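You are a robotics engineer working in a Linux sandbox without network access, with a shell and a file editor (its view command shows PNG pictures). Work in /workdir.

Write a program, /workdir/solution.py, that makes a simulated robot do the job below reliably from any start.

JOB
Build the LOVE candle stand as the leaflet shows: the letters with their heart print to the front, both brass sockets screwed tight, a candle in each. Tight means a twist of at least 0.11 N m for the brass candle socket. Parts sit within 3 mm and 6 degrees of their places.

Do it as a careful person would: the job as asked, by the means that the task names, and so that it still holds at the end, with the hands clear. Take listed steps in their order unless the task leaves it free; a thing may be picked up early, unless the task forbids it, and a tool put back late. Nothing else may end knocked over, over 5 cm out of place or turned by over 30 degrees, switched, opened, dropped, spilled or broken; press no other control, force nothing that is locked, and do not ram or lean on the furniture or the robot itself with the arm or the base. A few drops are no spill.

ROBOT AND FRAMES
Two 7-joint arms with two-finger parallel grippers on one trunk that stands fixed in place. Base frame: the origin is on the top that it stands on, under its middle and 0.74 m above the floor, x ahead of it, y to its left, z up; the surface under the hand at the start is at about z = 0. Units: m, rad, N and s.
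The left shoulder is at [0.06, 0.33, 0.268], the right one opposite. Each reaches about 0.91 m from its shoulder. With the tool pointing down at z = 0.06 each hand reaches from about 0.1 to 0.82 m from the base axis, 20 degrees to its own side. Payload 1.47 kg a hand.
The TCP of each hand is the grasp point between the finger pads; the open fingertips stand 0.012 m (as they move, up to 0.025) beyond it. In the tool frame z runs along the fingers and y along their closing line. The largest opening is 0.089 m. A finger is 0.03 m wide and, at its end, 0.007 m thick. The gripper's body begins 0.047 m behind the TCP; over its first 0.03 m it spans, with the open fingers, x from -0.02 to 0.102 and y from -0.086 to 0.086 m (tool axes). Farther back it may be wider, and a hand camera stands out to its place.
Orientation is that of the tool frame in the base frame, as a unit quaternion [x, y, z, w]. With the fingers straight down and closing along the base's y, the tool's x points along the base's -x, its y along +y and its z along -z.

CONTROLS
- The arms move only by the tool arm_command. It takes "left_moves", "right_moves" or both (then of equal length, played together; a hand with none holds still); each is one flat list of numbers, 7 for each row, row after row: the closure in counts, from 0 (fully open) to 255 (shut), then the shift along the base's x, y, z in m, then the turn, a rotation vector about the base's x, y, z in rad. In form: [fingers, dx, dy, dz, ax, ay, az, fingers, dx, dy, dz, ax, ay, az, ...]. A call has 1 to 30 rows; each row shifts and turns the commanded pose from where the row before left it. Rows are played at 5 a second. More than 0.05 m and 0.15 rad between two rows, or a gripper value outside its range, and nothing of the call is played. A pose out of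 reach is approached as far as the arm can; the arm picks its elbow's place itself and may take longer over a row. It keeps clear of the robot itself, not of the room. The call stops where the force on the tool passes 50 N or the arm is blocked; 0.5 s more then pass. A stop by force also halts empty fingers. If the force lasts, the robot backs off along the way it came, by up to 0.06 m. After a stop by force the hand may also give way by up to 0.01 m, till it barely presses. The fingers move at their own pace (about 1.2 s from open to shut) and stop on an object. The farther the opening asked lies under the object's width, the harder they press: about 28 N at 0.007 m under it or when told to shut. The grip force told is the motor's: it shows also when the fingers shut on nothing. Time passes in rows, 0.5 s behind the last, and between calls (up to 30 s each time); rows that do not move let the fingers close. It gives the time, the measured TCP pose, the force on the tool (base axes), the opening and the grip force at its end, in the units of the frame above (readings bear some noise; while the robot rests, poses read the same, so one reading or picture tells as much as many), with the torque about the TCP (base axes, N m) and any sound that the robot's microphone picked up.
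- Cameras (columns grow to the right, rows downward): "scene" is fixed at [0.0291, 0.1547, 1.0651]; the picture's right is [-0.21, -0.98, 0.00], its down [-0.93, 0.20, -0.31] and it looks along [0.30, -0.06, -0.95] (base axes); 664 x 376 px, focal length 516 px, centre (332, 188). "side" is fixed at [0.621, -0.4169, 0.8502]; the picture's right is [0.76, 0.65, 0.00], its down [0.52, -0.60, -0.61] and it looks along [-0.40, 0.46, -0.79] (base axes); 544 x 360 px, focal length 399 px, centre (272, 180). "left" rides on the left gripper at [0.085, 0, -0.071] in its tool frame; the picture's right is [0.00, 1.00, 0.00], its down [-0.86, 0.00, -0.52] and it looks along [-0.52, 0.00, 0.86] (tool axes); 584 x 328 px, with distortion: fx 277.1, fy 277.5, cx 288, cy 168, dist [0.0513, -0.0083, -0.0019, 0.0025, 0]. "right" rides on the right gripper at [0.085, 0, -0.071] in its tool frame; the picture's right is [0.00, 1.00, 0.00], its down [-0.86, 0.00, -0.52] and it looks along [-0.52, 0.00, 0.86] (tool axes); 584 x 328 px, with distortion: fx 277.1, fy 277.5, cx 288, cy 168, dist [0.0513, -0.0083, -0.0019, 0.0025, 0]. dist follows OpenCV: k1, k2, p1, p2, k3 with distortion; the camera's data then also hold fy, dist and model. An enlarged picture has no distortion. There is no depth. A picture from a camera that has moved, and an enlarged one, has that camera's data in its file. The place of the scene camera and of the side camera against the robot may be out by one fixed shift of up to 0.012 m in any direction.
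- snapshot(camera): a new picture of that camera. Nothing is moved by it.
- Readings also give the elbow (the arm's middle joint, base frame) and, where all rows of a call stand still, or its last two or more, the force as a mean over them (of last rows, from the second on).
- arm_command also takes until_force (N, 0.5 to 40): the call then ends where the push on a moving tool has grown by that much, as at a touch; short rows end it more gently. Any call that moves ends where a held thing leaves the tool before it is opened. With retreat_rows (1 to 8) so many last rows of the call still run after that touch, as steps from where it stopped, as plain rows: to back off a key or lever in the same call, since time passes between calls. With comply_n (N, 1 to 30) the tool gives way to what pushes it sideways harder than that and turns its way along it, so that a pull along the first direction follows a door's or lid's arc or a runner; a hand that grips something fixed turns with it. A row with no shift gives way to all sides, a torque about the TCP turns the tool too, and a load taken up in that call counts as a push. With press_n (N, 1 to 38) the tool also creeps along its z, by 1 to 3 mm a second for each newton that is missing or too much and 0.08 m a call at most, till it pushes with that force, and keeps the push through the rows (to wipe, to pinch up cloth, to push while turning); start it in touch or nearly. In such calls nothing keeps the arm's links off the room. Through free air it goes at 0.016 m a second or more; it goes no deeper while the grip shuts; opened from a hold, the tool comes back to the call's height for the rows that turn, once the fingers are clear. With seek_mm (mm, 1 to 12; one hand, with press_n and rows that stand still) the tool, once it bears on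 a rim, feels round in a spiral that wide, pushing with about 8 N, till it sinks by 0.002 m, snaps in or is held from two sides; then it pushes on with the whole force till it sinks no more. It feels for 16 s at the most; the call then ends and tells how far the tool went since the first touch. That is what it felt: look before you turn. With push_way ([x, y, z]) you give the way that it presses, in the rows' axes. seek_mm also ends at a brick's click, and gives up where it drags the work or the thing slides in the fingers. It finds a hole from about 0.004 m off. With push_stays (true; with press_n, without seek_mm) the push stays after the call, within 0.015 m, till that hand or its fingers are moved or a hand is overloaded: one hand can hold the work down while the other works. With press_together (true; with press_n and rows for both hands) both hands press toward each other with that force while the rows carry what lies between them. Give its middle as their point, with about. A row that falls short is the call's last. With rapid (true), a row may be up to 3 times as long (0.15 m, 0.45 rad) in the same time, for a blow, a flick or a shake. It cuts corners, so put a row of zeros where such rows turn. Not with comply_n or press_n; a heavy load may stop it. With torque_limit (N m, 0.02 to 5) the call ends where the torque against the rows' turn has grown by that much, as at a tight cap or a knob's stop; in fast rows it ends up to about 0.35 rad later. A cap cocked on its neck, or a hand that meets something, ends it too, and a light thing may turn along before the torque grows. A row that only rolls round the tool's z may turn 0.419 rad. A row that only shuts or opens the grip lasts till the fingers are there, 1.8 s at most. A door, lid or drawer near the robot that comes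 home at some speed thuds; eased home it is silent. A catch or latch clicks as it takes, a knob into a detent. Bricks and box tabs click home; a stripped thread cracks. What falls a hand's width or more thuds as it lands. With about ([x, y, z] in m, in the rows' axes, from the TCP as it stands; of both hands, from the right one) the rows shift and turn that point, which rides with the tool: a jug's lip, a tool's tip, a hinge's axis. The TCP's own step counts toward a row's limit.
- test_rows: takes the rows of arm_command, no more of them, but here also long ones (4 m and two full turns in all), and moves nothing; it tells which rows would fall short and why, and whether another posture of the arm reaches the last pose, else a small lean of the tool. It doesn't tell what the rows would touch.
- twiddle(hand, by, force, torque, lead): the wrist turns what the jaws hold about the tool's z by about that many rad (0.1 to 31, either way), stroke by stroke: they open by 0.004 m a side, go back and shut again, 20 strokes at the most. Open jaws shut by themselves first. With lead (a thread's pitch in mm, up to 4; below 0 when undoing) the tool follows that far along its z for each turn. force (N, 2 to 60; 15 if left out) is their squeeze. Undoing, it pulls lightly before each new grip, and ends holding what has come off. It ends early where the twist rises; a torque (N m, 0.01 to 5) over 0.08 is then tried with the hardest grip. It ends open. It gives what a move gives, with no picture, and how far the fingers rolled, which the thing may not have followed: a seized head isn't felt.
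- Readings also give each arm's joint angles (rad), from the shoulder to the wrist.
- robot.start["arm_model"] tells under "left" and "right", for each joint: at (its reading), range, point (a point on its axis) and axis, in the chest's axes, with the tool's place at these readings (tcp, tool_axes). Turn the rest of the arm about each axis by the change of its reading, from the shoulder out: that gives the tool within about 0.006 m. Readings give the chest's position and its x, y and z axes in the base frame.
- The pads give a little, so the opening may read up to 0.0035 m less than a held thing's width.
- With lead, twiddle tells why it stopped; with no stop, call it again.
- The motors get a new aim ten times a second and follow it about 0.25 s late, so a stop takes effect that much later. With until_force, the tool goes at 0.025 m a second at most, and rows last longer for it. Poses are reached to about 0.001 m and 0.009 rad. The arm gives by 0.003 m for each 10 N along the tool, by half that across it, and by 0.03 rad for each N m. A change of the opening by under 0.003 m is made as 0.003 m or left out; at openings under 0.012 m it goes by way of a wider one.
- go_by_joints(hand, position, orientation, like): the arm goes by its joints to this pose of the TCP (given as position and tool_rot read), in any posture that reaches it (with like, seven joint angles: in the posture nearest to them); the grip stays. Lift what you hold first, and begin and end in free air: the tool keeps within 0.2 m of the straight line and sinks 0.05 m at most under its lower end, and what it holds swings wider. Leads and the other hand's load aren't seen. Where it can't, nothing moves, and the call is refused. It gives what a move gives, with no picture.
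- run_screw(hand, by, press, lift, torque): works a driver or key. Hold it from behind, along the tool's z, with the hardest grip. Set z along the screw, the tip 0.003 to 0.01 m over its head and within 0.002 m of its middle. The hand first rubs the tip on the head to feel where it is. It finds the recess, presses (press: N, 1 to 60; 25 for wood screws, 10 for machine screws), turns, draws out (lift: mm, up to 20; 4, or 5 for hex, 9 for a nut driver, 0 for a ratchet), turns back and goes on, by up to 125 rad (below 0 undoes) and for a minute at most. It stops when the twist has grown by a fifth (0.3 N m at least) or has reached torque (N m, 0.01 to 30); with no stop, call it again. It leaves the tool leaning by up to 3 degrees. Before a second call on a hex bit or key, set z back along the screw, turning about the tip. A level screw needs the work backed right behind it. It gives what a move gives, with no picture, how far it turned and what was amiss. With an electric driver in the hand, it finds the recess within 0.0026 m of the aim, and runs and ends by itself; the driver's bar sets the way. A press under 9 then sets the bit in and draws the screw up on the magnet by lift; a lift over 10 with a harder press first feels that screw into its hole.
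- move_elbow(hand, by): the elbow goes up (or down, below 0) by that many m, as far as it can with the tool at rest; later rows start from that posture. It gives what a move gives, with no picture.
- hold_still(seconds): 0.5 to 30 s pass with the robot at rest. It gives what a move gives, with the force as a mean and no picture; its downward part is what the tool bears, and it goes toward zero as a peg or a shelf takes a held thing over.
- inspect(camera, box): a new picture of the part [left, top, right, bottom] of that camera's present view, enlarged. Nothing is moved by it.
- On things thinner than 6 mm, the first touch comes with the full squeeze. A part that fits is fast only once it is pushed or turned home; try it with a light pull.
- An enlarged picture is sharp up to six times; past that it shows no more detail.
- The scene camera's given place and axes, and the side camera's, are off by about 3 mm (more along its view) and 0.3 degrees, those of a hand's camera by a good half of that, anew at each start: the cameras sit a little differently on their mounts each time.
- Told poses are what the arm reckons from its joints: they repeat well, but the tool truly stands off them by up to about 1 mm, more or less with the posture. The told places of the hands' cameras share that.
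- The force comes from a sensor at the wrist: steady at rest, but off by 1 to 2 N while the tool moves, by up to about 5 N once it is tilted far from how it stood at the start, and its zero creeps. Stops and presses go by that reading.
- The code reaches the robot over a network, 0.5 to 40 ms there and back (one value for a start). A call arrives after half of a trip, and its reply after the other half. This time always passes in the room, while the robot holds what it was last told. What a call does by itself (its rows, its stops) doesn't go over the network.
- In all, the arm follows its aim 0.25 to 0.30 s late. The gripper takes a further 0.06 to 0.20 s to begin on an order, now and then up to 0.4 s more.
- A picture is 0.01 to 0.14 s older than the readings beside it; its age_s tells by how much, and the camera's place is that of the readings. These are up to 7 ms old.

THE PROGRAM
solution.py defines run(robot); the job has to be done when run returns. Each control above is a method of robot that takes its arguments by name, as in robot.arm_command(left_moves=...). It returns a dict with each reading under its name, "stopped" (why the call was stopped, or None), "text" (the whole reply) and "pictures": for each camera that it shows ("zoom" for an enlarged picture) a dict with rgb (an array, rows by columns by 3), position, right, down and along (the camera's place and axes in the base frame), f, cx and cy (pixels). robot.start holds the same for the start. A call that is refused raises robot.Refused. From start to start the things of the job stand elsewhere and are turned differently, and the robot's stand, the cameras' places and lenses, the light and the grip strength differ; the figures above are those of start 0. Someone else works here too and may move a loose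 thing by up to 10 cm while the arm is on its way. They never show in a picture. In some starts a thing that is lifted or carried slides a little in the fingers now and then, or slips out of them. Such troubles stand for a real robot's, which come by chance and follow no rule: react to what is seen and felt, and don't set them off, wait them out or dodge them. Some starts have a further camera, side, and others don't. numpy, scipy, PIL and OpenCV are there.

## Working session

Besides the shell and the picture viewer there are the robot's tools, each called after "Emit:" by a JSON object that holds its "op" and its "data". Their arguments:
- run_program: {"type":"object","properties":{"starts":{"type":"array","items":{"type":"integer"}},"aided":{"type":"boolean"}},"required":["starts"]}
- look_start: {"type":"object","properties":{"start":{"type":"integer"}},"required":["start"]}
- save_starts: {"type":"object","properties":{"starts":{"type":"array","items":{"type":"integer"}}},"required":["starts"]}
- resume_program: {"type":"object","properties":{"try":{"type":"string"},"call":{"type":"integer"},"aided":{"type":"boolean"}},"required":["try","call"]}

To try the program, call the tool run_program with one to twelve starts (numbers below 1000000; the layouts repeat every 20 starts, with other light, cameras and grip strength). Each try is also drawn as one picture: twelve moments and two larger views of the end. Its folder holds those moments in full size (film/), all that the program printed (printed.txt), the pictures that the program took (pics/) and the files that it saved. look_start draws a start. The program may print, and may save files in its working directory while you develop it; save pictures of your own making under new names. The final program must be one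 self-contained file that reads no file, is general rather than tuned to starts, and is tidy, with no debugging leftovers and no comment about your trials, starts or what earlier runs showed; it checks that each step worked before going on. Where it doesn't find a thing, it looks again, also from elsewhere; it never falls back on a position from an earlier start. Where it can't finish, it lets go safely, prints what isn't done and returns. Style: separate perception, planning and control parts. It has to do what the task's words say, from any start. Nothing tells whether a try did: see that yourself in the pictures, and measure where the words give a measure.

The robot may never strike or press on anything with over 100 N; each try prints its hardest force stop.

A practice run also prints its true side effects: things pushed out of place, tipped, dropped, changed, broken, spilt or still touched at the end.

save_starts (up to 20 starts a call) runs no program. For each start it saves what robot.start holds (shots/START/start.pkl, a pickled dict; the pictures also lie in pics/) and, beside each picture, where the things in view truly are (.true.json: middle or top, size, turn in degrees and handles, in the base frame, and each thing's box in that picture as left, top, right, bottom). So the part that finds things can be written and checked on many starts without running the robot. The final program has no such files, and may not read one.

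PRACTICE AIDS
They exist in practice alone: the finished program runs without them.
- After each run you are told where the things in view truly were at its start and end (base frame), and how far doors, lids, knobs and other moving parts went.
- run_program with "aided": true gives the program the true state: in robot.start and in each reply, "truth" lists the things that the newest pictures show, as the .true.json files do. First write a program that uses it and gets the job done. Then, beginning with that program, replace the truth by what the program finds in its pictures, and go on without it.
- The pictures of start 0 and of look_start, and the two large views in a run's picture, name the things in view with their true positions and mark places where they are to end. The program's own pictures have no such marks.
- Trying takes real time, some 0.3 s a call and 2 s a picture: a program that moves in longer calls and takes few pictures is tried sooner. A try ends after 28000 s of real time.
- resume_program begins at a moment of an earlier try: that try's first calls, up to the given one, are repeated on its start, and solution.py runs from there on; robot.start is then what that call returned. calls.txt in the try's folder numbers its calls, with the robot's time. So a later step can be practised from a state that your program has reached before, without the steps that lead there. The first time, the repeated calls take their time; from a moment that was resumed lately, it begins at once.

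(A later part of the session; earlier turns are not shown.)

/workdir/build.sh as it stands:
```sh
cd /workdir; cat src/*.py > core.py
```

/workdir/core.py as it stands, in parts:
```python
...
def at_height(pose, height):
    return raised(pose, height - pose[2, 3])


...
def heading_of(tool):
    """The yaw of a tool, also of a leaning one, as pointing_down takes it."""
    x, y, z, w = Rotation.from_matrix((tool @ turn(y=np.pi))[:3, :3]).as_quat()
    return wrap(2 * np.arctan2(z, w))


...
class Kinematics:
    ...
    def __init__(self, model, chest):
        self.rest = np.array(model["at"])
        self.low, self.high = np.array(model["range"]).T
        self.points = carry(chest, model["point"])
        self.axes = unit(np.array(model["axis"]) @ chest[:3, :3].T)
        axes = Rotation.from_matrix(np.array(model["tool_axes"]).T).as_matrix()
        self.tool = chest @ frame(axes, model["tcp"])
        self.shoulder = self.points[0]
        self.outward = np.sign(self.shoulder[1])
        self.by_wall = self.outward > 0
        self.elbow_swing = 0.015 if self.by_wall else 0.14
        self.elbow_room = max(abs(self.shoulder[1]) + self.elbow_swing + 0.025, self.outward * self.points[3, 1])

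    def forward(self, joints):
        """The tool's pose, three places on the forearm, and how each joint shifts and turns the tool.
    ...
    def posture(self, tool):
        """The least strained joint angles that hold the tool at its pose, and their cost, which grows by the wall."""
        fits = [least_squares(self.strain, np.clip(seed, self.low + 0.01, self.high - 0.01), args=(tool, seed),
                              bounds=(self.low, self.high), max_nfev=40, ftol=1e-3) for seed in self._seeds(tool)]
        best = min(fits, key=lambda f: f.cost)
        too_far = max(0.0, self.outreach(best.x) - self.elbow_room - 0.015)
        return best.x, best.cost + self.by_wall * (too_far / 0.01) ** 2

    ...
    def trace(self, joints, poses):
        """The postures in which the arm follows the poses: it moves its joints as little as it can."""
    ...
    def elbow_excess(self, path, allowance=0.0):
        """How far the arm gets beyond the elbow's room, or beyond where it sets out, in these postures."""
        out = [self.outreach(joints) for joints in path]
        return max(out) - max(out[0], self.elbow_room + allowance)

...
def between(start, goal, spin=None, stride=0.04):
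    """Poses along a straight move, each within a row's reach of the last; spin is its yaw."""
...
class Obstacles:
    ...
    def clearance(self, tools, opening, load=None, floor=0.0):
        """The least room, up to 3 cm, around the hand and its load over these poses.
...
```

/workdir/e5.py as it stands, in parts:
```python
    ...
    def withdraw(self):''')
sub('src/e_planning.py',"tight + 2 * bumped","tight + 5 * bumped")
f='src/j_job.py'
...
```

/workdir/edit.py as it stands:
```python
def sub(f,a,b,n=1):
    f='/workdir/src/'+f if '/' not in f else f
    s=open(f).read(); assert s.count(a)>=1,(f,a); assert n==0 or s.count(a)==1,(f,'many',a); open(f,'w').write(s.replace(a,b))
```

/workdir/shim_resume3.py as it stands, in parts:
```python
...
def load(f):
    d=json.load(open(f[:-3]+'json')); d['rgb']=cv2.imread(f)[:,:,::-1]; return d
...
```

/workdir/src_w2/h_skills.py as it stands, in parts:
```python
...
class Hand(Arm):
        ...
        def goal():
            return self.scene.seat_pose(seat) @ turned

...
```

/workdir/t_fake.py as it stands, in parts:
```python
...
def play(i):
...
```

Emit:
{"op": "run_program", "data": {"starts": [7], "aided": true}}

```text
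start 7: the program ran to its end; ended at 519 s after 215 calls; force stops 0; side effects: none; picture: runs/063_start7/film.png
truly, at the start (base frame, m): letter stand middle [0.309, 0.068, 0.017], turned -51.0 degrees; block letter l middle [0.425, 0.388, 0.045], turned -68.0 degrees; block letter o middle [0.323, 0.347, 0.045], turned -68.0 degrees; block letter v middle [0.388, 0.481, 0.045], turned -68.0 degrees; block letter e middle [0.286, 0.44, 0.045], turned -68.0 degrees; battery taper candle middle [0.439, -0.17, 0.063], turned -98.0 degrees; battery taper candle middle [0.426, -0.259, 0.063], turned -98.0 degrees; brass candle socket middle [0.345, -0.156, 0.032], turned -98.0 degrees; brass candle socket middle [0.332, -0.245, 0.032], turned -98.0 degrees; candle board middle [0.383, -0.207, 0.008], turned -98.0 degrees; leaflet middle [0.605, 0.097, 0.133], turned -88.0 degrees; letter board middle [0.355, 0.414, 0.008], turned -68.0 degrees
truly, at the end (base frame, m): letter stand middle [0.309, 0.068, 0.017], turned -51.0 degrees; block letter l middle [0.425, 0.388, 0.045], turned -68.0 degrees; block letter o middle [0.323, 0.347, 0.045], turned -68.0 degrees; block letter v middle [0.388, 0.481, 0.045], turned -68.0 degrees; block letter e middle [0.286, 0.44, 0.045], turned -68.0 degrees; battery taper candle middle [0.439, -0.17, 0.063], turned -98.0 degrees; battery taper candle middle [0.426, -0.259, 0.063], turned -98.0 degrees; brass candle socket middle [0.345, -0.156, 0.032], turned -98.0 degrees; brass candle socket middle [0.369, -0.197, 0.032], turned -99.0 degrees; letter board middle [0.355, 0.414, 0.008], turned -68.0 degrees; candle board middle [0.383, -0.207, 0.008], turned -98.0 degrees
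r0.15 b-0.5 z0.0 h10 cinf
r0.15 b-0.1 z0.015 h34 cinf
r0.15 b0.2 z0.015 h45 cinf
r0.17 b-0.5 z0.0 h16 cinf
r0.17 b-0.1 z0.015 h33 cinf
r0.17 b0.2 z0.015 h47 cinf
r0.18 b-0.5 z0.0 h-165 c3.1 sw1 z0.22 ok q3/4 [-1.33  3.15] plan [-1.39  3.15]
r0.18 b-0.5 z0.0 h0 c4.4 sw1 z0.31 ok q3/4 [-1.44  3.14] plan [-1.39  3.15]
r0.18 b-0.1 z0.015 h-136 c5.7 sw0 z0.22 ok q3/4 [-1.23  3.16] plan [-1.17  3.16]
r0.18 b-0.1 z0.015 h-61 c5.7 sw0 z0.22 ok q3/4 [-1.23  3.16] plan [-1.17  3.16]
r0.18 b0.2 z0.015 h10 cinf
r0.19 b-0.5 z0.0 h-163 c2.2 sw1 z0.22 ok q3/4 [-1.35  3.11] plan [-1.41  3.11]
r0.19 b-0.5 z0.0 h-28 c2.8 sw1 z0.31 ok q3/4 [-1.39  3.11] plan [-1.4   3.11]
r0.19 b-0.1 z0.015 h-152 c3.1 sw1 z0.22 ok q3/4 [-0.94  3.15] plan [-1.    3.15]
r0.19 b-0.1 z0.015 h-2 c3.8 sw1 z0.31 ok q3/4 [-1.01  3.15] plan [-1.    3.15]
r0.19 b0.2 z0.015 h-135 c5.0 sw0 z0.22 ok q3/4 [-0.91  3.16] plan [-0.9   3.16]
r0.19 b0.2 z0.015 h15 c5.7 sw0 z0.30 ok q3/4 [-1.13  3.14] plan [-0.9   3.16]
r0.2 b-0.5 z0.0 h-161 c1.5 sw1 z0.22 ok q3/4 [-1.29  3.09] plan [-1.36  3.08]
r0.2 b-0.5 z0.0 h-26 c1.7 sw1 z0.31 ok q3/4 [-1.34  3.08] plan [-1.36  3.08]
r0.2 b-0.1 z0.015 h-157 c2.4 sw1 z0.31 ok q3/4 [-1.    3.11] plan [-1.01  3.12]
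r0.2 b-0.1 z0.015 h-7 c2.5 sw1 z0.31 ok q3/4 [-1.    3.11] plan [-1.01  3.12]
r0.2 b0.2 z0.015 h60 c3.1 sw1 z0.22 ok q3/4 [-0.53  3.16] plan [-0.63  3.15]
r0.2 b0.2 z0.015 h15 c3.8 sw0 z0.22 ok q3/4 [-0.75  3.14] plan [-0.84  3.13]
r0.21 b-0.5 z0.0 h-146 c1.0 sw1 z0.22 ok q3/4 [-1.33  3.05] plan [-1.33  3.05]
r0.21 b-0.5 z0.0 h-26 c1.2 sw1 z0.22 ok q3/4 [-1.26  3.06] plan [-1.29  3.05]
r0.21 b-0.1 z0.015 h-149 c1.6 sw1 z0.22 ok q3/4 [-0.94  3.09] plan [-1.02  3.08]
r0.21 b-0.1 z0.015 h1 c1.8 sw1 z0.31 ok q3/4 [-1.02  3.08] plan [-1.02  3.08]
r0.21 b0.2 z0.015 h63 c2.6 sw1 z0.22 ok q3/4 [-0.62  3.12] plan [-0.72  3.11]
r0.21 b0.2 z0.015 h18 c3.1 sw0 z0.22 ok q3/4 [-0.78  3.11] plan [-0.89  3.1 ]
r0.23 b-0.5 z0.0 h58 c0.7 sw1 z0.22 ok q3/4 [-1.18  3.01] plan [-1.31  2.99]
r0.23 b-0.5 z0.0 h-17 c0.7 sw1 z0.22 ok q3/4 [-1.29  3.  ] plan [-1.32  2.99]
r0.23 b-0.1 z0.015 h-110 c0.7 sw1 z0.22 ok q3/4 [-1.03  3.02] plan [-1.01  3.02]
r0.23 b-0.1 z0.015 h-5 c1.0 sw1 z0.22 ok q3/4 [-1.04  3.02] plan [-1.06  3.02]
r0.23 b0.2 z0.015 h37 c1.3 sw1 z0.22 ok q3/4 [0.47 3.07] plan [0.43 3.07]
r0.23 b0.2 z0.015 h22 c2.2 sw0 z0.22 ok q3/4 [-0.92  3.03] plan [-0.98  3.03]
```

```bash
cd /workdir && cp solution_w10a.py solution.py && python - <<'EOF'
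from edit import sub
sub('src/e_planning.py','''        self.elbow_swing = 0.015 if self.by_wall else 0.14
        self.elbow_room = max(abs(self.shoulder[1]) + self.elbow_swing + 0.025, self.outward * self.points[3, 1])
''','''        self.elbow_swing, most_swing = (0.015, 0.04) if self.by_wall else (0.14, 0.23)
        self.elbow_room = max(abs(self.shoulder[1]) + most_swing, self.outward * self.points[3, 1])
''')
EOF
sh build.sh; awk 'length>120' core.py; (python t_fake.py 0 40 > tmp/fake40.txt 2>&1; echo done >> tmp/fake40.txt) ; cat tmp/fake40.txt
```

```text
Still running in the background as job /tmp/bash_jobs.1000/2581f5a11863 (pid 14598).
```

```bash
cd /workdir && cat tmp/fake40.txt
```

```text
0 rrllllrr elbow0 housing-101  34s
1 rrlrllrr elbow0 housing-74 noswing:r:V noswing:r:V+look noswing:r:candleL 42s
2 rrlrlrrr elbow11 housing-27 noswing:r:candleL 42s
3 rrlrlrrr elbow0 housing-93 noswing:r:candleL 42s
4 rrlrllrr elbow0 housing-70  43s
5 rrllllrr elbow0 housing-89  27s
6 rrllllrr elbow0 housing-18  30s
7 rrllllrr elbow0 housing-118  28s
8 rrlrllrr elbow0 housing-29 noswing:r:O+look 36s
9 rrlllrrr elbow0 housing-22  38s
10 rrlrllrr elbow0 housing-84 noswing:r:socketL+look noswing:r:socketE noswingL:r:socketE noswing:r:L noswing:r:O 37s
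11 rrlllrrr elbow0 housing-22 noswing:r:candleL 30s
12 rrllllrr elbow0 housing-70  31s
13 rrlllrrr elbow0 housing-38  35s
14 rrlllrrr elbow11 housing-43  31s
15 rrllllrr elbow0 housing-53  28s
16 rrllllrr elbow0 housing-80  31s
17 rrllllrr elbow0 housing-54  28s
18 rrlllrrr elbow0 housing-24  33s
19 rrllllrr elbow0 housing-57  29s
20 [stand [0.41 0.17]] lrlllllr elbow0 housing-98 aside:candle 109s
21 [socket [ 0.22 -0.24]] rllrllrr elbow0 housing-74 noswing:r:V noswing:r:V+look noswing:r:candleL 36s
22 [stand [ 0.31 -0.1 ]] rrlrlrrr elbow0 housing-62 noswing:r:E+look 38s
23 [socket [ 0.28 -0.16]] rrlrlrrr elbow0 housing-102 noswing:r:candleL 40s
24 [socket [ 0.32 -0.29]] rrlrllrr elbow0 housing-72  42s
25 [stand [ 0.31 -0.  ]] rrllllrr elbow0 housing-107  26s
26 [stand [ 0.32 -0.07]] rrlllrrr elbow0 housing-33 noswing:r:candleL 37s
27 [stand [0.36 0.07]] rrllllrr elbow0 housing-117  27s
28 [socket [ 0.34 -0.36]] rrlrllrr elbow0 housing-61 noswing:r:V 32s
29 [socket [ 0.3  -0.41]] rrlrlrrr elbow0 housing-27  33s
30 [stand [0.32 0.05]] rrlrllrr elbow0 housing-68 noswing:r:V noswing:r:candleL 36s
31 [socket [ 0.37 -0.32]] rrlllrrr elbow0 housing-21 noswing:r:candleL 34s
32 [stand [0.4  0.03]] rrllllrr elbow0 housing-85  29s
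33 [stand [ 0.29 -0.1 ]] rrlllrrr elbow4 housing-34  37s
34 [socket [ 0.22 -0.39]] rrlllrrr elbow5 housing-57  28s
35 [socket [ 0.24 -0.3 ]] rlllllrr elbow0 housing-57  30s
36 [socket [ 0.34 -0.21]] rrllllrr elbow0 housing-87  31s
37 [socket [ 0.36 -0.45]] rrllllrr elbow0 housing-53  30s
38 [socket [ 0.23 -0.24]] rrllllrr elbow0 housing-14  37s
39 [stand [ 0.39 -0.01]] rrllllrr elbow0 housing-27  30s
done
```

```bash
cd /workdir && cat > t_sw2.py <<'EOF'
import t_fake
from t_fake import *
SW0=t_fake.SW
def dbg(K,ob,start,joints,goal,lowest,opening,load):
    r=SW0(K,ob,start,joints,goal,lowest,opening,load)
    if r is None:
        gj,c=K.posture(goal); o=f'{start[:3,3]} h{np.degrees(heading_of(start)):.0f} {joints} -> {goal[:3,3]} h{np.degrees(heading_of(goal)):.0f} {gj} c{c:.1f}\n     '
        for height in (0.22,0.31):
            leaving, arriving = (at_height(pose, max(height, pose[2, 3])) for pose in (start, goal))
            first = K.trace(joints, between(start, leaving))[-1]; last = K.trace(gj, between(goal, arriving))[-1]
            path = np.linspace(first, last, int(np.abs(last - first).max() / 0.12) + 3)
            cl=[ob.essential.clearance([K.forward(j)[0]],opening,load) for j in path]; k=int(np.argmin(cl))
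            o+=f' | {height} room {cl[k]*1e3:.0f} at {k}/{len(path)} {K.forward(path[k])[0][:3,3]} ex {K.elbow_excess(path)*1e3:.0f}'
        print(o)
    return r
t_fake.SW=dbg
for i in map(int,sys.argv[1:]): print(play(i))
EOF
python t_sw2.py 10 > tmp/a.txt & python t_sw2.py 1 8 > tmp/b.txt; wait; cat tmp/a.txt tmp/b.txt
```

```text
[0.34 0.04 0.14] h-84 [-0.82  0.63  1.58  2.49 -0.56  0.4  -0.51] -> [ 0.42 -0.39  0.3 ] h-180 [-0.47 -0.4   0.26  2.22  0.11  1.32 -0.26] c0.0
      | 0.22 room 4 at 9/16 [ 0.44 -0.26  0.13] ex -110 | 0.31 room 7 at 10/18 [ 0.44 -0.23  0.15] ex -98
[ 0.42 -0.39  0.3 ] h-180 [-2.16  0.68  2.29  2.19 -0.5   1.46  0.32] -> [ 0.37 -0.36  0.09] h179 [-0.1  -0.27  0.01  2.77  0.    0.64 -0.08] c0.0
      | 0.22 room 0 at 7/22 [ 0.37 -0.35  0.13] ex -77 | 0.31 room 4 at 11/22 [ 0.37 -0.38  0.16] ex -78
10 rrlrllrr elbow0 housing-84 noswing:r:V noswing:r:candleL 37s
[0.32 0.   0.14] h-77 [-1.03  0.67  1.71  2.58 -0.47  0.48 -0.74] -> [ 0.42 -0.43  0.3 ] h-180 [-0.54 -0.37  0.24  2.19  0.09  1.31 -0.34] c0.0
      | 0.22 room -7 at 10/17 [ 0.43 -0.3   0.12] ex -78 | 0.31 room -1 at 11/19 [ 0.43 -0.27  0.14] ex -70
[ 0.42 -0.43  0.3 ] h-180 [-2.29  0.62  2.29  2.17 -0.46  1.43  0.17] -> [ 0.45 -0.1   0.3 ] h151 [ 0.92 -0.1  -0.37  1.93 -0.04  1.3   1.06] c0.0
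      | 0.22 room -17 at 17/29 [ 0.45 -0.23  0.16] ex -88 | 0.31 room -17 at 17/29 [ 0.46 -0.23  0.17] ex -89
[ 0.45 -0.1   0.3 ] h151 [-1.96  0.11  2.53  1.93 -0.07  1.3   1.09] -> [ 0.42 -0.43  0.3 ] h-180 [-0.54 -0.37  0.24  2.19  0.09  1.31 -0.34] c0.0
      | 0.22 room 3 at 7/22 [ 0.47 -0.22  0.22] ex -228 | 0.31 room 4 at 8/22 [ 0.47 -0.24  0.23] ex -228
[ 0.42 -0.43  0.3 ] h-180 [-2.28  0.63  2.28  2.17 -0.47  1.43  0.17] -> [ 0.35 -0.26  0.09] h-180 [ 0.24 -0.35 -0.01  2.84 -0.    0.65  0.23] c0.0
      | 0.22 room 7 at 9/23 [ 0.36 -0.34  0.12] ex -95 | 0.31 room 18 at 9/23 [ 0.38 -0.35  0.15] ex -95
1 rrlrllrr elbow0 housing-74 noswing:r:V noswing:r:V+look noswing:r:candleL 43s
[0.26 0.07 0.2 ] h-73 [-0.92  0.64  1.93  2.51 -0.4   0.57 -0.58] -> [ 0.42 -0.36  0.3 ] h-180 [-0.32 -0.41  0.2   2.23  0.08  1.32 -0.16] c0.0
      | 0.22 room 9 at 9/17 [ 0.41 -0.2   0.11] ex -125 | 0.31 room 18 at 11/19 [ 0.41 -0.2   0.15] ex -110
8 rrlrllrr elbow0 housing-29 noswing:r:O+look 37s
```

```bash
cd /workdir && sh build.sh && cp core.py solution.py && cp -r src src_w10b && cp core.py solution_w10b.py && python -c "import solution"
```

```text
(no output)
```

Emit:
{"op": "run_program", "data": {"starts": [1101,1113,1103,1098,1090,1089]}}

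```text
start 1101: the program ran to its end; ended at 685 s after 480 calls; force stops 0; side effects: none; picture: runs/064_start1101/film.png
truly, at the start (base frame, m): letter stand middle [0.327, -0.026, 0.017], turned -78.0 degrees; block letter l middle [0.339, 0.243, 0.045], turned -111.0 degrees; block letter o middle [0.237, 0.282, 0.045], turned -111.0 degrees; block letter v middle [0.376, 0.336, 0.045], turned -111.0 degrees; block letter e middle [0.273, 0.376, 0.045], turned -111.0 degrees; battery taper candle middle [0.345, -0.265, 0.063], turned -90.0 degrees; battery taper candle middle [0.345, -0.355, 0.063], turned -90.0 degrees; brass candle socket middle [0.25, -0.265, 0.032], turned -90.0 degrees; brass candle socket middle [0.25, -0.355, 0.032], turned -90.0 degrees; leaflet middle [0.556, -0.032, 0.133], turned -92.0 degrees; letter board middle [0.306, 0.309, 0.008], turned -111.0 degrees; candle board middle [0.295, -0.31, 0.008], turned -90.0 degrees
truly, at the end (base frame, m): letter stand middle [0.328, -0.028, 0.017], turned -79.0 degrees; block letter l middle [0.32, 0.059, 0.057], turned -78.0 degrees; block letter o middle [0.331, 0.002, 0.057], turned -78.0 degrees; block letter v middle [0.342, -0.055, 0.057], turned -79.0 degrees; block letter e middle [0.353, -0.111, 0.057], turned -79.0 degrees; battery taper candle middle [0.299, 0.119, 0.099], turned 10.0 degrees; battery taper candle middle [0.357, -0.175, 0.099], turned -47.0 degrees; brass candle socket middle [0.299, 0.119, 0.044], turned 47.0 degrees; brass candle socket middle [0.357, -0.175, 0.044], turned -16.0 degrees; letter board middle [0.306, 0.309, 0.008], turned -111.0 degrees; candle board middle [0.295, -0.31, 0.008], turned -90.0 degrees
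Done.

start 1113: the program ran to its end; ended at 729 s after 518 calls; force stops 0; side effects: none; picture: runs/064_start1113/film.png
truly, at the start (base frame, m): letter stand middle [0.332, -0.088, 0.017], turned -76.0 degrees; block letter l middle [0.35, 0.16, 0.045], turned -90.0 degrees; block letter o middle [0.24, 0.16, 0.045], turned -90.0 degrees; block letter v middle [0.35, 0.26, 0.045], turned -90.0 degrees; block letter e middle [0.24, 0.26, 0.045], turned -90.0 degrees; battery taper candle middle [0.345, -0.365, 0.063], turned -90.0 degrees; battery taper candle middle [0.345, -0.455, 0.063], turned -90.0 degrees; brass candle socket middle [0.253, -0.351, 0.032], turned 82.0 degrees; brass candle socket middle [0.269, -0.47, 0.032], turned 149.0 degrees; leaflet middle [0.558, -0.072, 0.133], turned -90.0 degrees; letter board middle [0.295, 0.21, 0.008], turned -90.0 degrees; candle board middle [0.295, -0.41, 0.008], turned -90.0 degrees
truly, at the end (base frame, m): letter stand middle [0.334, -0.087, 0.017], turned -77.0 degrees; block letter l middle [0.323, -0.001, 0.057], turned -77.0 degrees; block letter o middle [0.336, -0.058, 0.057], turned -77.0 degrees; block letter v middle [0.349, -0.114, 0.057], turned -77.0 degrees; block letter e middle [0.362, -0.17, 0.057], turned -77.0 degrees; battery taper candle middle [0.368, -0.233, 0.099], turned -3.0 degrees; battery taper candle middle [0.301, 0.059, 0.099], turned 33.0 degrees; brass candle socket middle [0.368, -0.233, 0.044], turned -179.0 degrees; brass candle socket middle [0.301, 0.059, 0.044], turned 156.0 degrees; candle board middle [0.295, -0.41, 0.008], turned -90.0 degrees; letter board middle [0.295, 0.21, 0.008], turned -90.0 degrees
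Setback: the socket is not where it was.
Done.

start 1103: the program ran to its end; ended at 742 s after 524 calls; force stops 0; side effects: none; picture: runs/064_start1103/film.png
truly, at the start (base frame, m): letter stand middle [0.269, 0.029, 0.017], turned -79.0 degrees; block letter l middle [0.372, 0.336, 0.045], turned -70.0 degrees; block letter o middle [0.269, 0.298, 0.045], turned -70.0 degrees; block letter v middle [0.338, 0.43, 0.045], turned -70.0 degrees; block letter e middle [0.235, 0.393, 0.045], turned -70.0 degrees; battery taper candle middle [0.355, -0.209, 0.063], turned -90.0 degrees; battery taper candle middle [0.354, -0.299, 0.063], turned -90.0 degrees; brass candle socket middle [0.26, -0.208, 0.032], turned -90.0 degrees; brass candle socket middle [0.259, -0.298, 0.032], turned -90.0 degrees; leaflet middle [0.551, -0.008, 0.133], turned -88.0 degrees; candle board middle [0.304, -0.254, 0.008], turned -90.0 degrees; letter board middle [0.303, 0.364, 0.008], turned -70.0 degrees
truly, at the end (base frame, m): letter stand middle [0.269, 0.031, 0.017], turned -80.0 degrees; block letter l middle [0.261, 0.117, 0.057], turned -80.0 degrees; block letter o middle [0.272, 0.06, 0.057], turned -80.0 degrees; block letter v middle [0.282, 0.003, 0.057], turned -80.0 degrees; block letter e middle [0.292, -0.054, 0.057], turned -80.0 degrees; battery taper candle middle [0.296, -0.117, 0.099], turned -49.0 degrees; battery taper candle middle [0.242, 0.178, 0.099], turned -1.0 degrees; brass candle socket middle [0.242, 0.178, 0.044], turned -118.0 degrees; brass candle socket middle [0.295, -0.117, 0.044], turned -48.0 degrees; letter board middle [0.304, 0.364, 0.008], turned -70.0 degrees; candle board middle [0.304, -0.254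, 0.008], turned -91.0 degrees; leaflet middle [0.551, -0.008, 0.133], turned -88.0 degrees
Done.

start 1098: the program ran to its end; ended at 648 s after 476 calls; force stops 0; side effects: none; picture: runs/064_start1098/film.png
truly, at the start (base frame, m): letter stand middle [0.284, 0.014, 0.017], turned -95.0 degrees; block letter l middle [0.35, 0.26, 0.045], turned -90.0 degrees; block letter o middle [0.24, 0.259, 0.045], turned -90.0 degrees; block letter v middle [0.35, 0.36, 0.045], turned -90.0 degrees; block letter e middle [0.24, 0.36, 0.045], turned -90.0 degrees; battery taper candle middle [0.379, -0.293, 0.063], turned -119.0 degrees; battery taper candle middle [0.335, -0.372, 0.063], turned -119.0 degrees; brass candle socket middle [0.285, -0.261, 0.032], turned -22.0 degrees; brass candle socket middle [0.264, -0.336, 0.032], turned 30.0 degrees; candle board middle [0.314, -0.308, 0.008], turned -119.0 degrees; leaflet middle [0.56, 0.016, 0.133], turned -92.0 degrees; letter board middle [0.295, 0.31, 0.008], turned -90.0 degrees
truly, at the end (base frame, m): letter stand middle [0.284, 0.011, 0.017], turned -95.0 degrees; block letter l middle [0.299, 0.097, 0.057], turned -94.0 degrees; block letter o middle [0.294, 0.039, 0.057], turned -95.0 degrees; block letter v middle [0.29, -0.018, 0.057], turned -95.0 degrees; block letter e middle [0.285, -0.076, 0.057], turned -95.0 degrees; battery taper candle middle [0.296, 0.161, 0.099], turned -39.0 degrees; battery taper candle middle [0.272, -0.138, 0.099], turned -51.0 degrees; brass candle socket middle [0.296, 0.161, 0.044], turned 79.0 degrees; brass candle socket middle [0.272, -0.138, 0.044], turned 64.0 degrees; candle board middle [0.314, -0.308, 0.008], turned -119.0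 degrees; letter board middle [0.295, 0.31, 0.008], turned -90.0 degrees
Done.

start 1090: the program ran to its end; ended at 696 s after 491 calls; force stops 0; side effects: none; picture: runs/064_start1090/film.png
truly, at the start (base frame, m): letter stand middle [0.335, 0.012, 0.017], turned -84.0 degrees; block letter l middle [0.349, 0.296, 0.045], turned -100.0 degrees; block letter o middle [0.24, 0.315, 0.045], turned -100.0 degrees; block letter v middle [0.367, 0.394, 0.045], turned -100.0 degrees; block letter e middle [0.259, 0.414, 0.045], turned -100.0 degrees; battery taper candle middle [0.378, -0.268, 0.063], turned -91.0 degrees; battery taper candle middle [0.377, -0.358, 0.063], turned -91.0 degrees; brass candle socket middle [0.283, -0.267, 0.032], turned -91.0 degrees; brass candle socket middle [0.282, -0.357, 0.032], turned -91.0 degrees; leaflet middle [0.557, -0.015, 0.133], turned -86.0 degrees; candle board middle [0.328, -0.312, 0.008], turned -91.0 degrees; letter board middle [0.304, 0.355, 0.008], turned -100.0 degrees
truly, at the end (base frame, m): letter stand middle [0.327, 0.011, 0.017], turned -86.0 degrees; block letter l middle [0.329, 0.098, 0.057], turned -86.0 degrees; block letter o middle [0.333, 0.039, 0.057], turned -86.0 degrees; block letter v middle [0.337, -0.018, 0.057], turned -86.0 degrees; block letter e middle [0.34, -0.076, 0.057], turned -86.0 degrees; battery taper candle middle [0.317, 0.161, 0.099], turned -14.0 degrees; battery taper candle middle [0.337, -0.139, 0.099], turned -17.0 degrees; brass candle socket middle [0.317, 0.16, 0.044], turned 37.0 degrees; brass candle socket middle [0.337, -0.139, 0.044], turned 114.0 degrees; candle board middle [0.328, -0.312, 0.008], turned -91.0 degrees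; letter board middle [0.303, 0.355, 0.008], turned -101.0 degrees
Done.

start 1089: the program ran to its end; ended at 685 s after 488 calls; force stops 0; side effects: none; picture: runs/064_start1089/film.png
truly, at the start (base frame, m): letter stand middle [0.262, 0.009, 0.017], turned -81.0 degrees; block letter l middle [0.35, 0.26, 0.045], turned -90.0 degrees; block letter o middle [0.24, 0.26, 0.045], turned -90.0 degrees; block letter v middle [0.35, 0.36, 0.045], turned -90.0 degrees; block letter e middle [0.24, 0.36, 0.045], turned -90.0 degrees; battery taper candle middle [0.38, -0.287, 0.063], turned -100.0 degrees; battery taper candle middle [0.365, -0.376, 0.063], turned -100.0 degrees; brass candle socket middle [0.286, -0.271, 0.032], turned -100.0 degrees; brass candle socket middle [0.271, -0.36, 0.032], turned -100.0 degrees; leaflet middle [0.567, -0.037, 0.133], turned -91.0 degrees; letter board middle [0.295, 0.31, 0.008], turned -90.0 degrees; candle board middle [0.323, -0.323, 0.008], turned -100.0 degrees
truly, at the end (base frame, m): letter stand middle [0.263, 0.011, 0.017], turned -82.0 degrees; block letter l middle [0.259, 0.098, 0.057], turned -82.0 degrees; block letter o middle [0.267, 0.04, 0.057], turned -82.0 degrees; block letter v middle [0.275, -0.017, 0.057], turned -82.0 degrees; block letter e middle [0.283, -0.075, 0.057], turned -81.0 degrees; battery taper candle middle [0.242, 0.16, 0.099], turned -3.0 degrees; battery taper candle middle [0.285, -0.138, 0.099], turned -14.0 degrees; brass candle socket middle [0.242, 0.159, 0.044], turned -51.0 degrees; brass candle socket middle [0.284, -0.138, 0.044], turned 94.0 degrees; candle board middle [0.323, -0.323, 0.008], turned -100.0 degrees; letter board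 middle [0.295, 0.31, 0.008], turned -90.0 degrees; leaflet middle [0.567, -0.037, 0.133], turned -91.0 degrees
Done.
```

Emit:
{"op": "run_program", "data": {"starts": [1120,1122,1124,1125,1126,1127,1128]}}

```text
start 1120: the program ran to its end; ended at 663 s after 476 calls; force stops 0; side effects: none; picture: runs/065_start1120/film.png
truly, at the start (base frame, m): letter stand middle [0.326, 0.118, 0.017], turned -79.0 degrees; block letter l middle [0.403, 0.401, 0.045], turned -85.0 degrees; block letter o middle [0.294, 0.39, 0.045], turned -85.0 degrees; block letter v middle [0.394, 0.501, 0.045], turned -85.0 degrees; block letter e middle [0.284, 0.491, 0.045], turned -85.0 degrees; battery taper candle middle [0.43, -0.219, 0.063], turned -123.0 degrees; battery taper candle middle [0.381, -0.295, 0.063], turned -123.0 degrees; brass candle socket middle [0.35, -0.168, 0.032], turned -123.0 degrees; brass candle socket middle [0.301, -0.243, 0.032], turned -123.0 degrees; leaflet middle [0.618, 0.061, 0.133], turned -92.0 degrees; letter board middle [0.344, 0.446, 0.008], turned -85.0 degrees; candle board middle [0.363, -0.23, 0.008], turned -123.0 degrees
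truly, at the end (base frame, m): letter stand middle [0.326, 0.121, 0.017], turned -80.0 degrees; block letter l middle [0.318, 0.208, 0.057], turned -79.0 degrees; block letter o middle [0.329, 0.15, 0.057], turned -79.0 degrees; block letter v middle [0.339, 0.094, 0.057], turned -80.0 degrees; block letter e middle [0.349, 0.036, 0.057], turned -80.0 degrees; battery taper candle middle [0.353, -0.027, 0.099], turned -64.0 degrees; battery taper candle middle [0.298, 0.268, 0.099], turned -34.0 degrees; brass candle socket middle [0.299, 0.268, 0.044], turned -57.0 degrees; brass candle socket middle [0.353, -0.027, 0.044], turned -135.0 degrees; candle board middle [0.363, -0.23, 0.008], turned -123.0 degrees; letter board middle [0.344, 0.446, 0.008], turned -85.0 degrees; leaflet middle [0.618, 0.061, 0.133], turned -92.0 degrees
Done.

start 1122: the program ran to its end; ended at 773 s after 539 calls; force stops 0; side effects: none; picture: runs/065_start1122/film.png
truly, at the start (base frame, m): letter stand middle [0.266, -0.029, 0.017], turned -52.0 degrees; block letter l middle [0.353, 0.221, 0.045], turned -83.0 degrees; block letter o middle [0.244, 0.206, 0.045], turned -83.0 degrees; block letter v middle [0.34, 0.32, 0.045], turned -83.0 degrees; block letter e middle [0.231, 0.306, 0.045], turned -83.0 degrees; battery taper candle middle [0.38, -0.313, 0.063], turned -84.0 degrees; battery taper candle middle [0.389, -0.403, 0.063], turned -84.0 degrees; brass candle socket middle [0.285, -0.323, 0.032], turned -84.0 degrees; brass candle socket middle [0.294, -0.413, 0.032], turned -84.0 degrees; leaflet middle [0.574, -0.013, 0.133], turned -90.0 degrees; candle board middle [0.335, -0.363, 0.008], turned -84.0 degrees; letter board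 middle [0.292, 0.264, 0.008], turned -83.0 degrees
truly, at the end (base frame, m): letter stand middle [0.26, -0.029, 0.017], turned -53.0 degrees; block letter l middle [0.213, 0.044, 0.057], turned -52.0 degrees; block letter o middle [0.249, -0.002, 0.057], turned -53.0 degrees; block letter v middle [0.284, -0.047, 0.057], turned -52.0 degrees; block letter e middle [0.319, -0.093, 0.057], turned -52.0 degrees; battery taper candle middle [0.351, -0.148, 0.099], turned -18.0 degrees; battery taper candle middle [0.169, 0.09, 0.099], turned 64.0 degrees; brass candle socket middle [0.351, -0.148, 0.044], turned -88.0 degrees; brass candle socket middle [0.168, 0.09, 0.044], turned -69.0 degrees; candle board middle [0.335, -0.363, 0.008], turned -84.0 degrees; letter board middle [0.291, 0.264, 0.008], turned -83.0 degrees
Setback: the left arm would come too near the wall.
Done.

start 1124: the program ran to its end; ended at 1140 s after 738 calls; force stops 0; side effects: none; picture: runs/065_start1124/film.png
truly, at the start (base frame, m): letter stand middle [0.265, -0.001, 0.017], turned 106.0 degrees; block letter l middle [0.35, 0.28, 0.045], turned -100.0 degrees; block letter o middle [0.242, 0.298, 0.045], turned -100.0 degrees; block letter v middle [0.367, 0.379, 0.045], turned -100.0 degrees; block letter e middle [0.259, 0.397, 0.045], turned -100.0 degrees; battery taper candle middle [0.383, -0.247, 0.063], turned -81.0 degrees; battery taper candle middle [0.397, -0.336, 0.063], turned -81.0 degrees; brass candle socket middle [0.29, -0.262, 0.032], turned -81.0 degrees; brass candle socket middle [0.303, -0.351, 0.032], turned -81.0 degrees; candle board middle [0.341, -0.3, 0.008], turned -81.0 degrees; leaflet middle [0.561, 0.04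, 0.133], turned -84.0 degrees; letter board middle [0.305, 0.339, 0.008], turned -100.0 degrees
truly, at the end (base frame, m): letter stand middle [0.26, 0.007, 0.017], turned 106.0 degrees; block letter l middle [0.276, -0.079, 0.057], turned 106.0 degrees; block letter o middle [0.26, -0.023, 0.057], turned 105.0 degrees; block letter v middle [0.244, 0.032, 0.057], turned 106.0 degrees; block letter e middle [0.228, 0.088, 0.057], turned 106.0 degrees; battery taper candle middle [0.3, -0.137, 0.099], turned -4.0 degrees; battery taper candle middle [0.219, 0.151, 0.099], turned 29.0 degrees; brass candle socket middle [0.219, 0.151, 0.044], turned -121.0 degrees; brass candle socket middle [0.3, -0.138, 0.044], turned 122.0 degrees; candle board middle [0.341, -0.3, 0.008], turned -81.0 degrees; letter board middle [0.303, 0.339, 0.008], turned -100.0 degrees; leaflet middle [0.561, 0.04, 0.133], turned -84.0 degrees
Setback: the E has slipped out of the fingers.
Setback: the E has slipped out of the fingers.
Done.

start 1125: the program ran to its end; ended at 781 s after 554 calls; force stops 0; side effects: none; picture: runs/065_start1125/film.png
truly, at the start (base frame, m): letter stand middle [0.306, 0.039, 0.017], turned -73.0 degrees; block letter l middle [0.397, 0.298, 0.045], turned -108.0 degrees; block letter o middle [0.292, 0.332, 0.045], turned -108.0 degrees; block letter v middle [0.428, 0.393, 0.045], turned -108.0 degrees; block letter e middle [0.323, 0.428, 0.045], turned -108.0 degrees; battery taper candle middle [0.439, -0.231, 0.063], turned -97.0 degrees; battery taper candle middle [0.428, -0.32, 0.063], turned -97.0 degrees; brass candle socket middle [0.353, -0.207, 0.032], turned 136.0 degrees; brass candle socket middle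 [0.333, -0.309, 0.032], turned -97.0 degrees; candle board middle [0.384, -0.27, 0.008], turned -97.0 degrees; leaflet middle [0.625, 0.11, 0.133], turned -90.0 degrees; letter board middle [0.36, 0.363, 0.008], turned -108.0 degrees
truly, at the end (base frame, m): letter stand middle [0.304, 0.042, 0.017], turned -73.0 degrees; block letter l middle [0.286, 0.128, 0.057], turned -73.0 degrees; block letter o middle [0.304, 0.071, 0.057], turned -74.0 degrees; block letter v middle [0.32, 0.016, 0.057], turned -73.0 degrees; block letter e middle [0.337, -0.039, 0.057], turned -73.0 degrees; battery taper candle middle [0.261, 0.186, 0.099], turned 8.0 degrees; battery taper candle middle [0.347, -0.102, 0.099], turned -22.0 degrees; brass candle socket middle [0.261, 0.185, 0.044], turned -172.0 degrees; brass candle socket middle [0.347, -0.102, 0.044], turned 45.0 degrees; candle board middle [0.384, -0.27, 0.008], turned -97.0 degrees; letter board middle [0.359, 0.363, 0.008], turned -108.0 degrees; leaflet middle [0.625, 0.11, 0.133], turned -90.0 degrees
Setback: the socket is not where it was.
Done.

start 1126: the program ran to its end; ended at 670 s after 485 calls; force stops 0; side effects: none; picture: runs/065_start1126/film.png
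truly, at the start (base frame, m): letter stand middle [0.367, -0.051, 0.017], turned -89.0 degrees; block letter l middle [0.4, 0.21, 0.045], turned -90.0 degrees; block letter o middle [0.29, 0.21, 0.045], turned -90.0 degrees; block letter v middle [0.4, 0.31, 0.045], turned -90.0 degrees; block letter e middle [0.29, 0.31, 0.045], turned -90.0 degrees; battery taper candle middle [0.406, -0.309, 0.063], turned -96.0 degrees; battery taper candle middle [0.396, -0.398, 0.063], turned -96.0 degrees; brass candle socket middle [0.324, -0.316, 0.032], turned 70.0 degrees; brass candle socket middle [0.301, -0.388, 0.032], turned -96.0 degrees; candle board middle [0.351, -0.348, 0.008], turned -96.0 degrees; leaflet middle [0.614, -0.086, 0.133], turned -89.0 degrees; letter board middle [0.345, 0.26, 0.008], turned -90.0 degrees
truly, at the end (base frame, m): letter stand middle [0.368, -0.06, 0.017], turned -89.0 degrees; block letter l middle [0.376, 0.027, 0.057], turned -89.0 degrees; block letter o middle [0.376, -0.031, 0.057], turned -89.0 degrees; block letter v middle [0.377, -0.088, 0.057], turned -90.0 degrees; block letter e middle [0.377, -0.147, 0.057], turned -89.0 degrees; battery taper candle middle [0.37, -0.209, 0.099], turned -38.0 degrees; battery taper candle middle [0.367, 0.091, 0.099], turned 3.0 degrees; brass candle socket middle [0.367, 0.09, 0.044], turned 71.0 degrees; brass candle socket middle [0.37, -0.21, 0.044], turned -115.0 degrees; letter board middle [0.345, 0.26, 0.008], turned -90.0 degrees; candle board middle [0.351, -0.348, 0.008], turned -96.0 degrees
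Done.

start 1127: the program ran to its end; ended at 691 s after 526 calls; force stops 0; side effects: none; picture: runs/065_start1127/film.png
truly, at the start (base frame, m): letter stand middle [0.309, 0.068, 0.017], turned -51.0 degrees; block letter l middle [0.425, 0.388, 0.045], turned -68.0 degrees; block letter o middle [0.323, 0.347, 0.045], turned -68.0 degrees; block letter v middle [0.388, 0.481, 0.045], turned -68.0 degrees; block letter e middle [0.286, 0.44, 0.045], turned -68.0 degrees; battery taper candle middle [0.439, -0.17, 0.063], turned -98.0 degrees; battery taper candle middle [0.426, -0.259, 0.063], turned -98.0 degrees; brass candle socket middle [0.345, -0.156, 0.032], turned -98.0 degrees; brass candle socket middle [0.332, -0.245, 0.032], turned -98.0 degrees; candle board middle [0.383, -0.207, 0.008], turned -98.0 degrees; letter board middle [0.355, 0.414, 0.008], turned -68.0 degrees; leaflet middle [0.605, 0.097, 0.133], turned -88.0 degrees
truly, at the end (base frame, m): letter stand middle [0.303, 0.072, 0.017], turned -51.0 degrees; block letter l middle [0.255, 0.145, 0.057], turned -51.0 degrees; block letter o middle [0.292, 0.099, 0.057], turned -51.0 degrees; block letter v middle [0.328, 0.054, 0.057], turned -52.0 degrees; block letter e middle [0.364, 0.01, 0.057], turned -51.0 degrees; battery taper candle middle [0.398, -0.044, 0.099], turned -20.0 degrees; battery taper candle middle [0.21, 0.189, 0.099], turned -138.0 degrees; brass candle socket middle [0.209, 0.189, 0.044], turned -31.0 degrees; brass candle socket middle [0.398, -0.045, 0.044], turned -51.0 degrees; letter board middle [0.355, 0.414, 0.008], turned -68.0 degrees; candle board middle [0.383, -0.207, 0.008], turned -98.0 degrees
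Done.

start 1128: the program ran to its end; ended at 746 s after 548 calls; force stops 0; side effects: none; picture: runs/065_start1128/film.png
truly, at the start (base frame, m): letter stand middle [0.264, 0.04, 0.017], turned -72.0 degrees; block letter l middle [0.35, 0.31, 0.045], turned -90.0 degrees; block letter o middle [0.24, 0.31, 0.045], turned -90.0 degrees; block letter v middle [0.35, 0.41, 0.045], turned -90.0 degrees; block letter e middle [0.24, 0.41, 0.045], turned -90.0 degrees; battery taper candle middle [0.362, -0.2, 0.063], turned -90.0 degrees; battery taper candle middle [0.362, -0.29, 0.063], turned -90.0 degrees; brass candle socket middle [0.267, -0.2, 0.032], turned -90.0 degrees; brass candle socket middle [0.276, -0.297, 0.032], turned -36.0 degrees; leaflet middle [0.551, 0.074, 0.133], turned -86.0 degrees; candle board middle [0.312, -0.245, 0.008], turned -90.0 degrees; letter board middle [0.295, 0.36, 0.008], turned -90.0 degrees
truly, at the end (base frame, m): letter stand middle [0.263, 0.042, 0.017], turned -73.0 degrees; block letter l middle [0.244, 0.127, 0.057], turned -73.0 degrees; block letter o middle [0.262, 0.071, 0.057], turned -72.0 degrees; block letter v middle [0.279, 0.016, 0.057], turned -73.0 degrees; block letter e middle [0.297, -0.039, 0.057], turned -73.0 degrees; battery taper candle middle [0.308, -0.101, 0.099], turned -37.0 degrees; battery taper candle middle [0.218, 0.184, 0.099], turned -140.0 degrees; brass candle socket middle [0.218, 0.185, 0.044], turned -141.0 degrees; brass candle socket middle [0.308, -0.102, 0.044], turned -36.0 degrees; letter board middle [0.295, 0.36, 0.008], turned -90.0 degrees; candle board middle [0.312, -0.245, 0.008], turned -90.0 degrees; leaflet middle [0.551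, 0.074, 0.133], turned -86.0 degrees
Done.
```

```bash
cd /workdir && python - <<'EOF'
import glob,json,os,numpy as np
R='/workdir/runs/065_start1122'
fs=sorted(glob.glob(R+'/pics/*.json'),key=lambda f:int(os.path.basename(f).split('_')[0]))
calls=[l.split() for l in open(R+'/calls.txt')]; pc=[c for c in calls if c[3] in('snapshot','inspect')]
fs=[f for f in fs if not os.path.basename(f).startswith('000')]
k=[i for i,f in enumerate(fs) if f.endswith('scene.json')]; print(k,len(fs),len(pc))
for i in range(k[1]-16,k[1]+40):
    d=json.load(open(fs[i])); print(pc[i][:2],os.path.basename(fs[i]),np.round(d['position'],3),np.round(d['along'],2))
n=int(pc[k[1]-5][0]); print(';'.join(' '.join(c) for c in calls[n-3:n+12]))
EOF
```

```text
[4, 80] 127 127
['360', '494.2'] 401_zoom.json [0.351 0.234 0.292] [-0.07  0.51 -0.86]
['362', '496.0'] 403_zoom.json [0.348 0.235 0.199] [-0.07  0.52 -0.85]
['365', '501.5'] 406_zoom.json [0.349 0.234 0.126] [-0.07  0.51 -0.85]
['367', '503.1'] 408_zoom.json [0.349 0.234 0.126] [-0.07  0.51 -0.85]
['370', '509.7'] 411_zoom.json [ 0.336 -0.115  0.27 ] [-0.32  0.41 -0.86]
['371', '509.7'] 412_left.json [ 0.336 -0.115  0.27 ] [-0.32  0.41 -0.86]
['374', '514.9'] 415_zoom.json [ 0.336 -0.116  0.156] [-0.32  0.41 -0.85]
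['381', '524.5'] 423_zoom.json [ 0.335 -0.116  0.213] [-0.32  0.41 -0.85]
['385', '533.2'] 427_zoom.json [0.223 0.345 0.323] [ 0.01 -0.05 -1.  ]
['387', '535.0'] 429_zoom.json [0.223 0.346 0.232] [-0.   -0.04 -1.  ]
['390', '540.0'] 432_zoom.json [0.224 0.346 0.165] [ 0.01 -0.04 -1.  ]
['392', '541.4'] 434_zoom.json [0.224 0.345 0.165] [ 0.01 -0.04 -1.  ]
['404', '574.4'] 448_left.json [0.504 0.37  0.372] [-0.51  0.   -0.86]
['406', '576.2'] 450_right.json [ 0.504 -0.429  0.371] [-0.51 -0.   -0.86]
['408', '578.3'] 452_left.json [0.524 0.139 0.372] [-0.45 -0.25 -0.86]
['411', '582.9'] 455_right.json [ 0.524 -0.14   0.37 ] [-0.45  0.25 -0.86]
['413', '587.5'] 458_scene.json [-0.064 -0.451  0.908] [ 0.31  0.47 -0.83]
['416', '596.3'] 461_zoom.json [0.409 0.01  0.31 ] [-0.5  -0.13 -0.86]
['417', '596.3'] 462_zoom.json [0.409 0.01  0.31 ] [-0.5  -0.13 -0.86]
['419', '598.0'] 464_zoom.json [0.336 0.106 0.31 ] [-0.26 -0.45 -0.85]
['420', '598.1'] 465_zoom.json [0.336 0.106 0.31 ] [-0.26 -0.45 -0.85]
['423', '601.8'] 468_zoom.json [ 0.438 -0.479  0.305] [-0.35  0.38 -0.86]
['425', '603.9'] 470_zoom.json [ 0.464 -0.28   0.304] [-0.43 -0.28 -0.86]
['429', '609.7'] 474_zoom.json [0.376 0.133 0.304] [-0.29  0.43 -0.85]
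['431', '611.9'] 476_zoom.json [0.432 0.326 0.305] [-0.47 -0.21 -0.86]
['433', '613.5'] 478_zoom.json [0.44  0.218 0.305] [-0.5   0.15 -0.86]
['435', '615.5'] 480_zoom.json [0.33  0.414 0.304] [-0.13 -0.5  -0.86]
['437', '617.3'] 482_zoom.json [0.205 0.441 0.373] [ 0.23 -0.47 -0.85]
['442', '624.4'] 488_zoom.json [ 0.555 -0.044  0.277] [-0.52 -0.   -0.86]
['446', '628.5'] 492_zoom.json [0.428 0.11  0.277] [-0.09 -0.5  -0.86]
['447', '637.9'] 493_zoom.json [0.428 0.11  0.277] [-0.09 -0.5  -0.86]
['451', '644.5'] 497_zoom.json [ 0.467 -0.043  0.309] [-0.29  0.   -0.96]
['453', '646.3'] 499_zoom.json [ 0.465 -0.043  0.212] [-0.29 -0.   -0.96]
['456', '651.5'] 502_zoom.json [ 0.466 -0.043  0.143] [-0.29 -0.   -0.96]
['458', '652.9'] 505_zoom.json [ 0.466 -0.043  0.143] [-0.29 -0.   -0.96]
['461', '659.9'] 508_zoom.json [ 0.279 -0.042  0.274] [ 0.18 -0.23 -0.96]
['462', '660.0'] 509_right.json [ 0.279 -0.042  0.274] [ 0.18 -0.23 -0.96]
['465', '666.1'] 512_zoom.json [ 0.28  -0.042  0.176] [ 0.18 -0.23 -0.96]
['475', '677.9'] 522_zoom.json [ 0.291 -0.034  0.182] [ 0.16 -0.23 -0.96]
['476', '678.3'] 523_zoom.json [ 0.291 -0.034  0.184] [ 0.16 -0.23 -0.96]
['481', '686.0'] 528_zoom.json [ 0.278 -0.04   0.227] [ 0.2  -0.26 -0.95]
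['485', '698.8'] 533_zoom.json [ 0.47  -0.422  0.29 ] [-0.5   0.12 -0.86]
['487', '700.4'] 535_zoom.json [ 0.471 -0.423  0.233] [-0.51  0.12 -0.85]
['490', '705.8'] 538_zoom.json [ 0.47  -0.423  0.158] [-0.51  0.12 -0.85]
['492', '707.4'] 540_zoom.json [ 0.47  -0.423  0.158] [-0.51  0.12 -0.86]
['495', '715.1'] 543_zoom.json [0.115 0.157 0.302] [ 0.31 -0.41 -0.86]
['496', '715.1'] 544_right.json [0.115 0.157 0.302] [ 0.31 -0.41 -0.86]
['499', '719.1'] 547_zoom.json [0.117 0.158 0.221] [ 0.32 -0.42 -0.85]
['500', '719.1'] 548_zoom.json [0.117 0.158 0.221] [ 0.32 -0.42 -0.85]
['504', '727.1'] 552_zoom.json [0.116 0.158 0.27 ] [ 0.32 -0.42 -0.85]
['508', '734.2'] 557_zoom.json [ 0.456 -0.28   0.29 ] [-0.47 -0.2  -0.86]
['510', '735.8'] 559_zoom.json [ 0.456 -0.278  0.232] [-0.47 -0.22 -0.86]
['513', '741.2'] 562_zoom.json [ 0.456 -0.278  0.158] [-0.47 -0.21 -0.86]
['516', '743.7'] 565_zoom.json [ 0.456 -0.279  0.159] [-0.47 -0.21 -0.86]
['519', '749.2'] 568_zoom.json [ 0.339 -0.064  0.257] [ 0.07 -0.51 -0.86]
['520', '749.3'] 569_right.json [ 0.339 -0.064  0.257] [ 0.07 -0.51 -0.86]
390 540.0 s inspect;391 541.4 s arm_command;392 541.4 s inspect;393 543.2 s arm_command;394 546.0 s arm_command;395 555.0 s arm_command;396 561.6 s arm_command;397 563.1 s arm_command;398 565.5 s arm_command;399 566.7 s arm_command;400 568.9 s arm_command;401 570.6 s arm_command;402 572.0 s arm_command;403 574.4 s go_by_joints;404 574.4 s snapshot
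```

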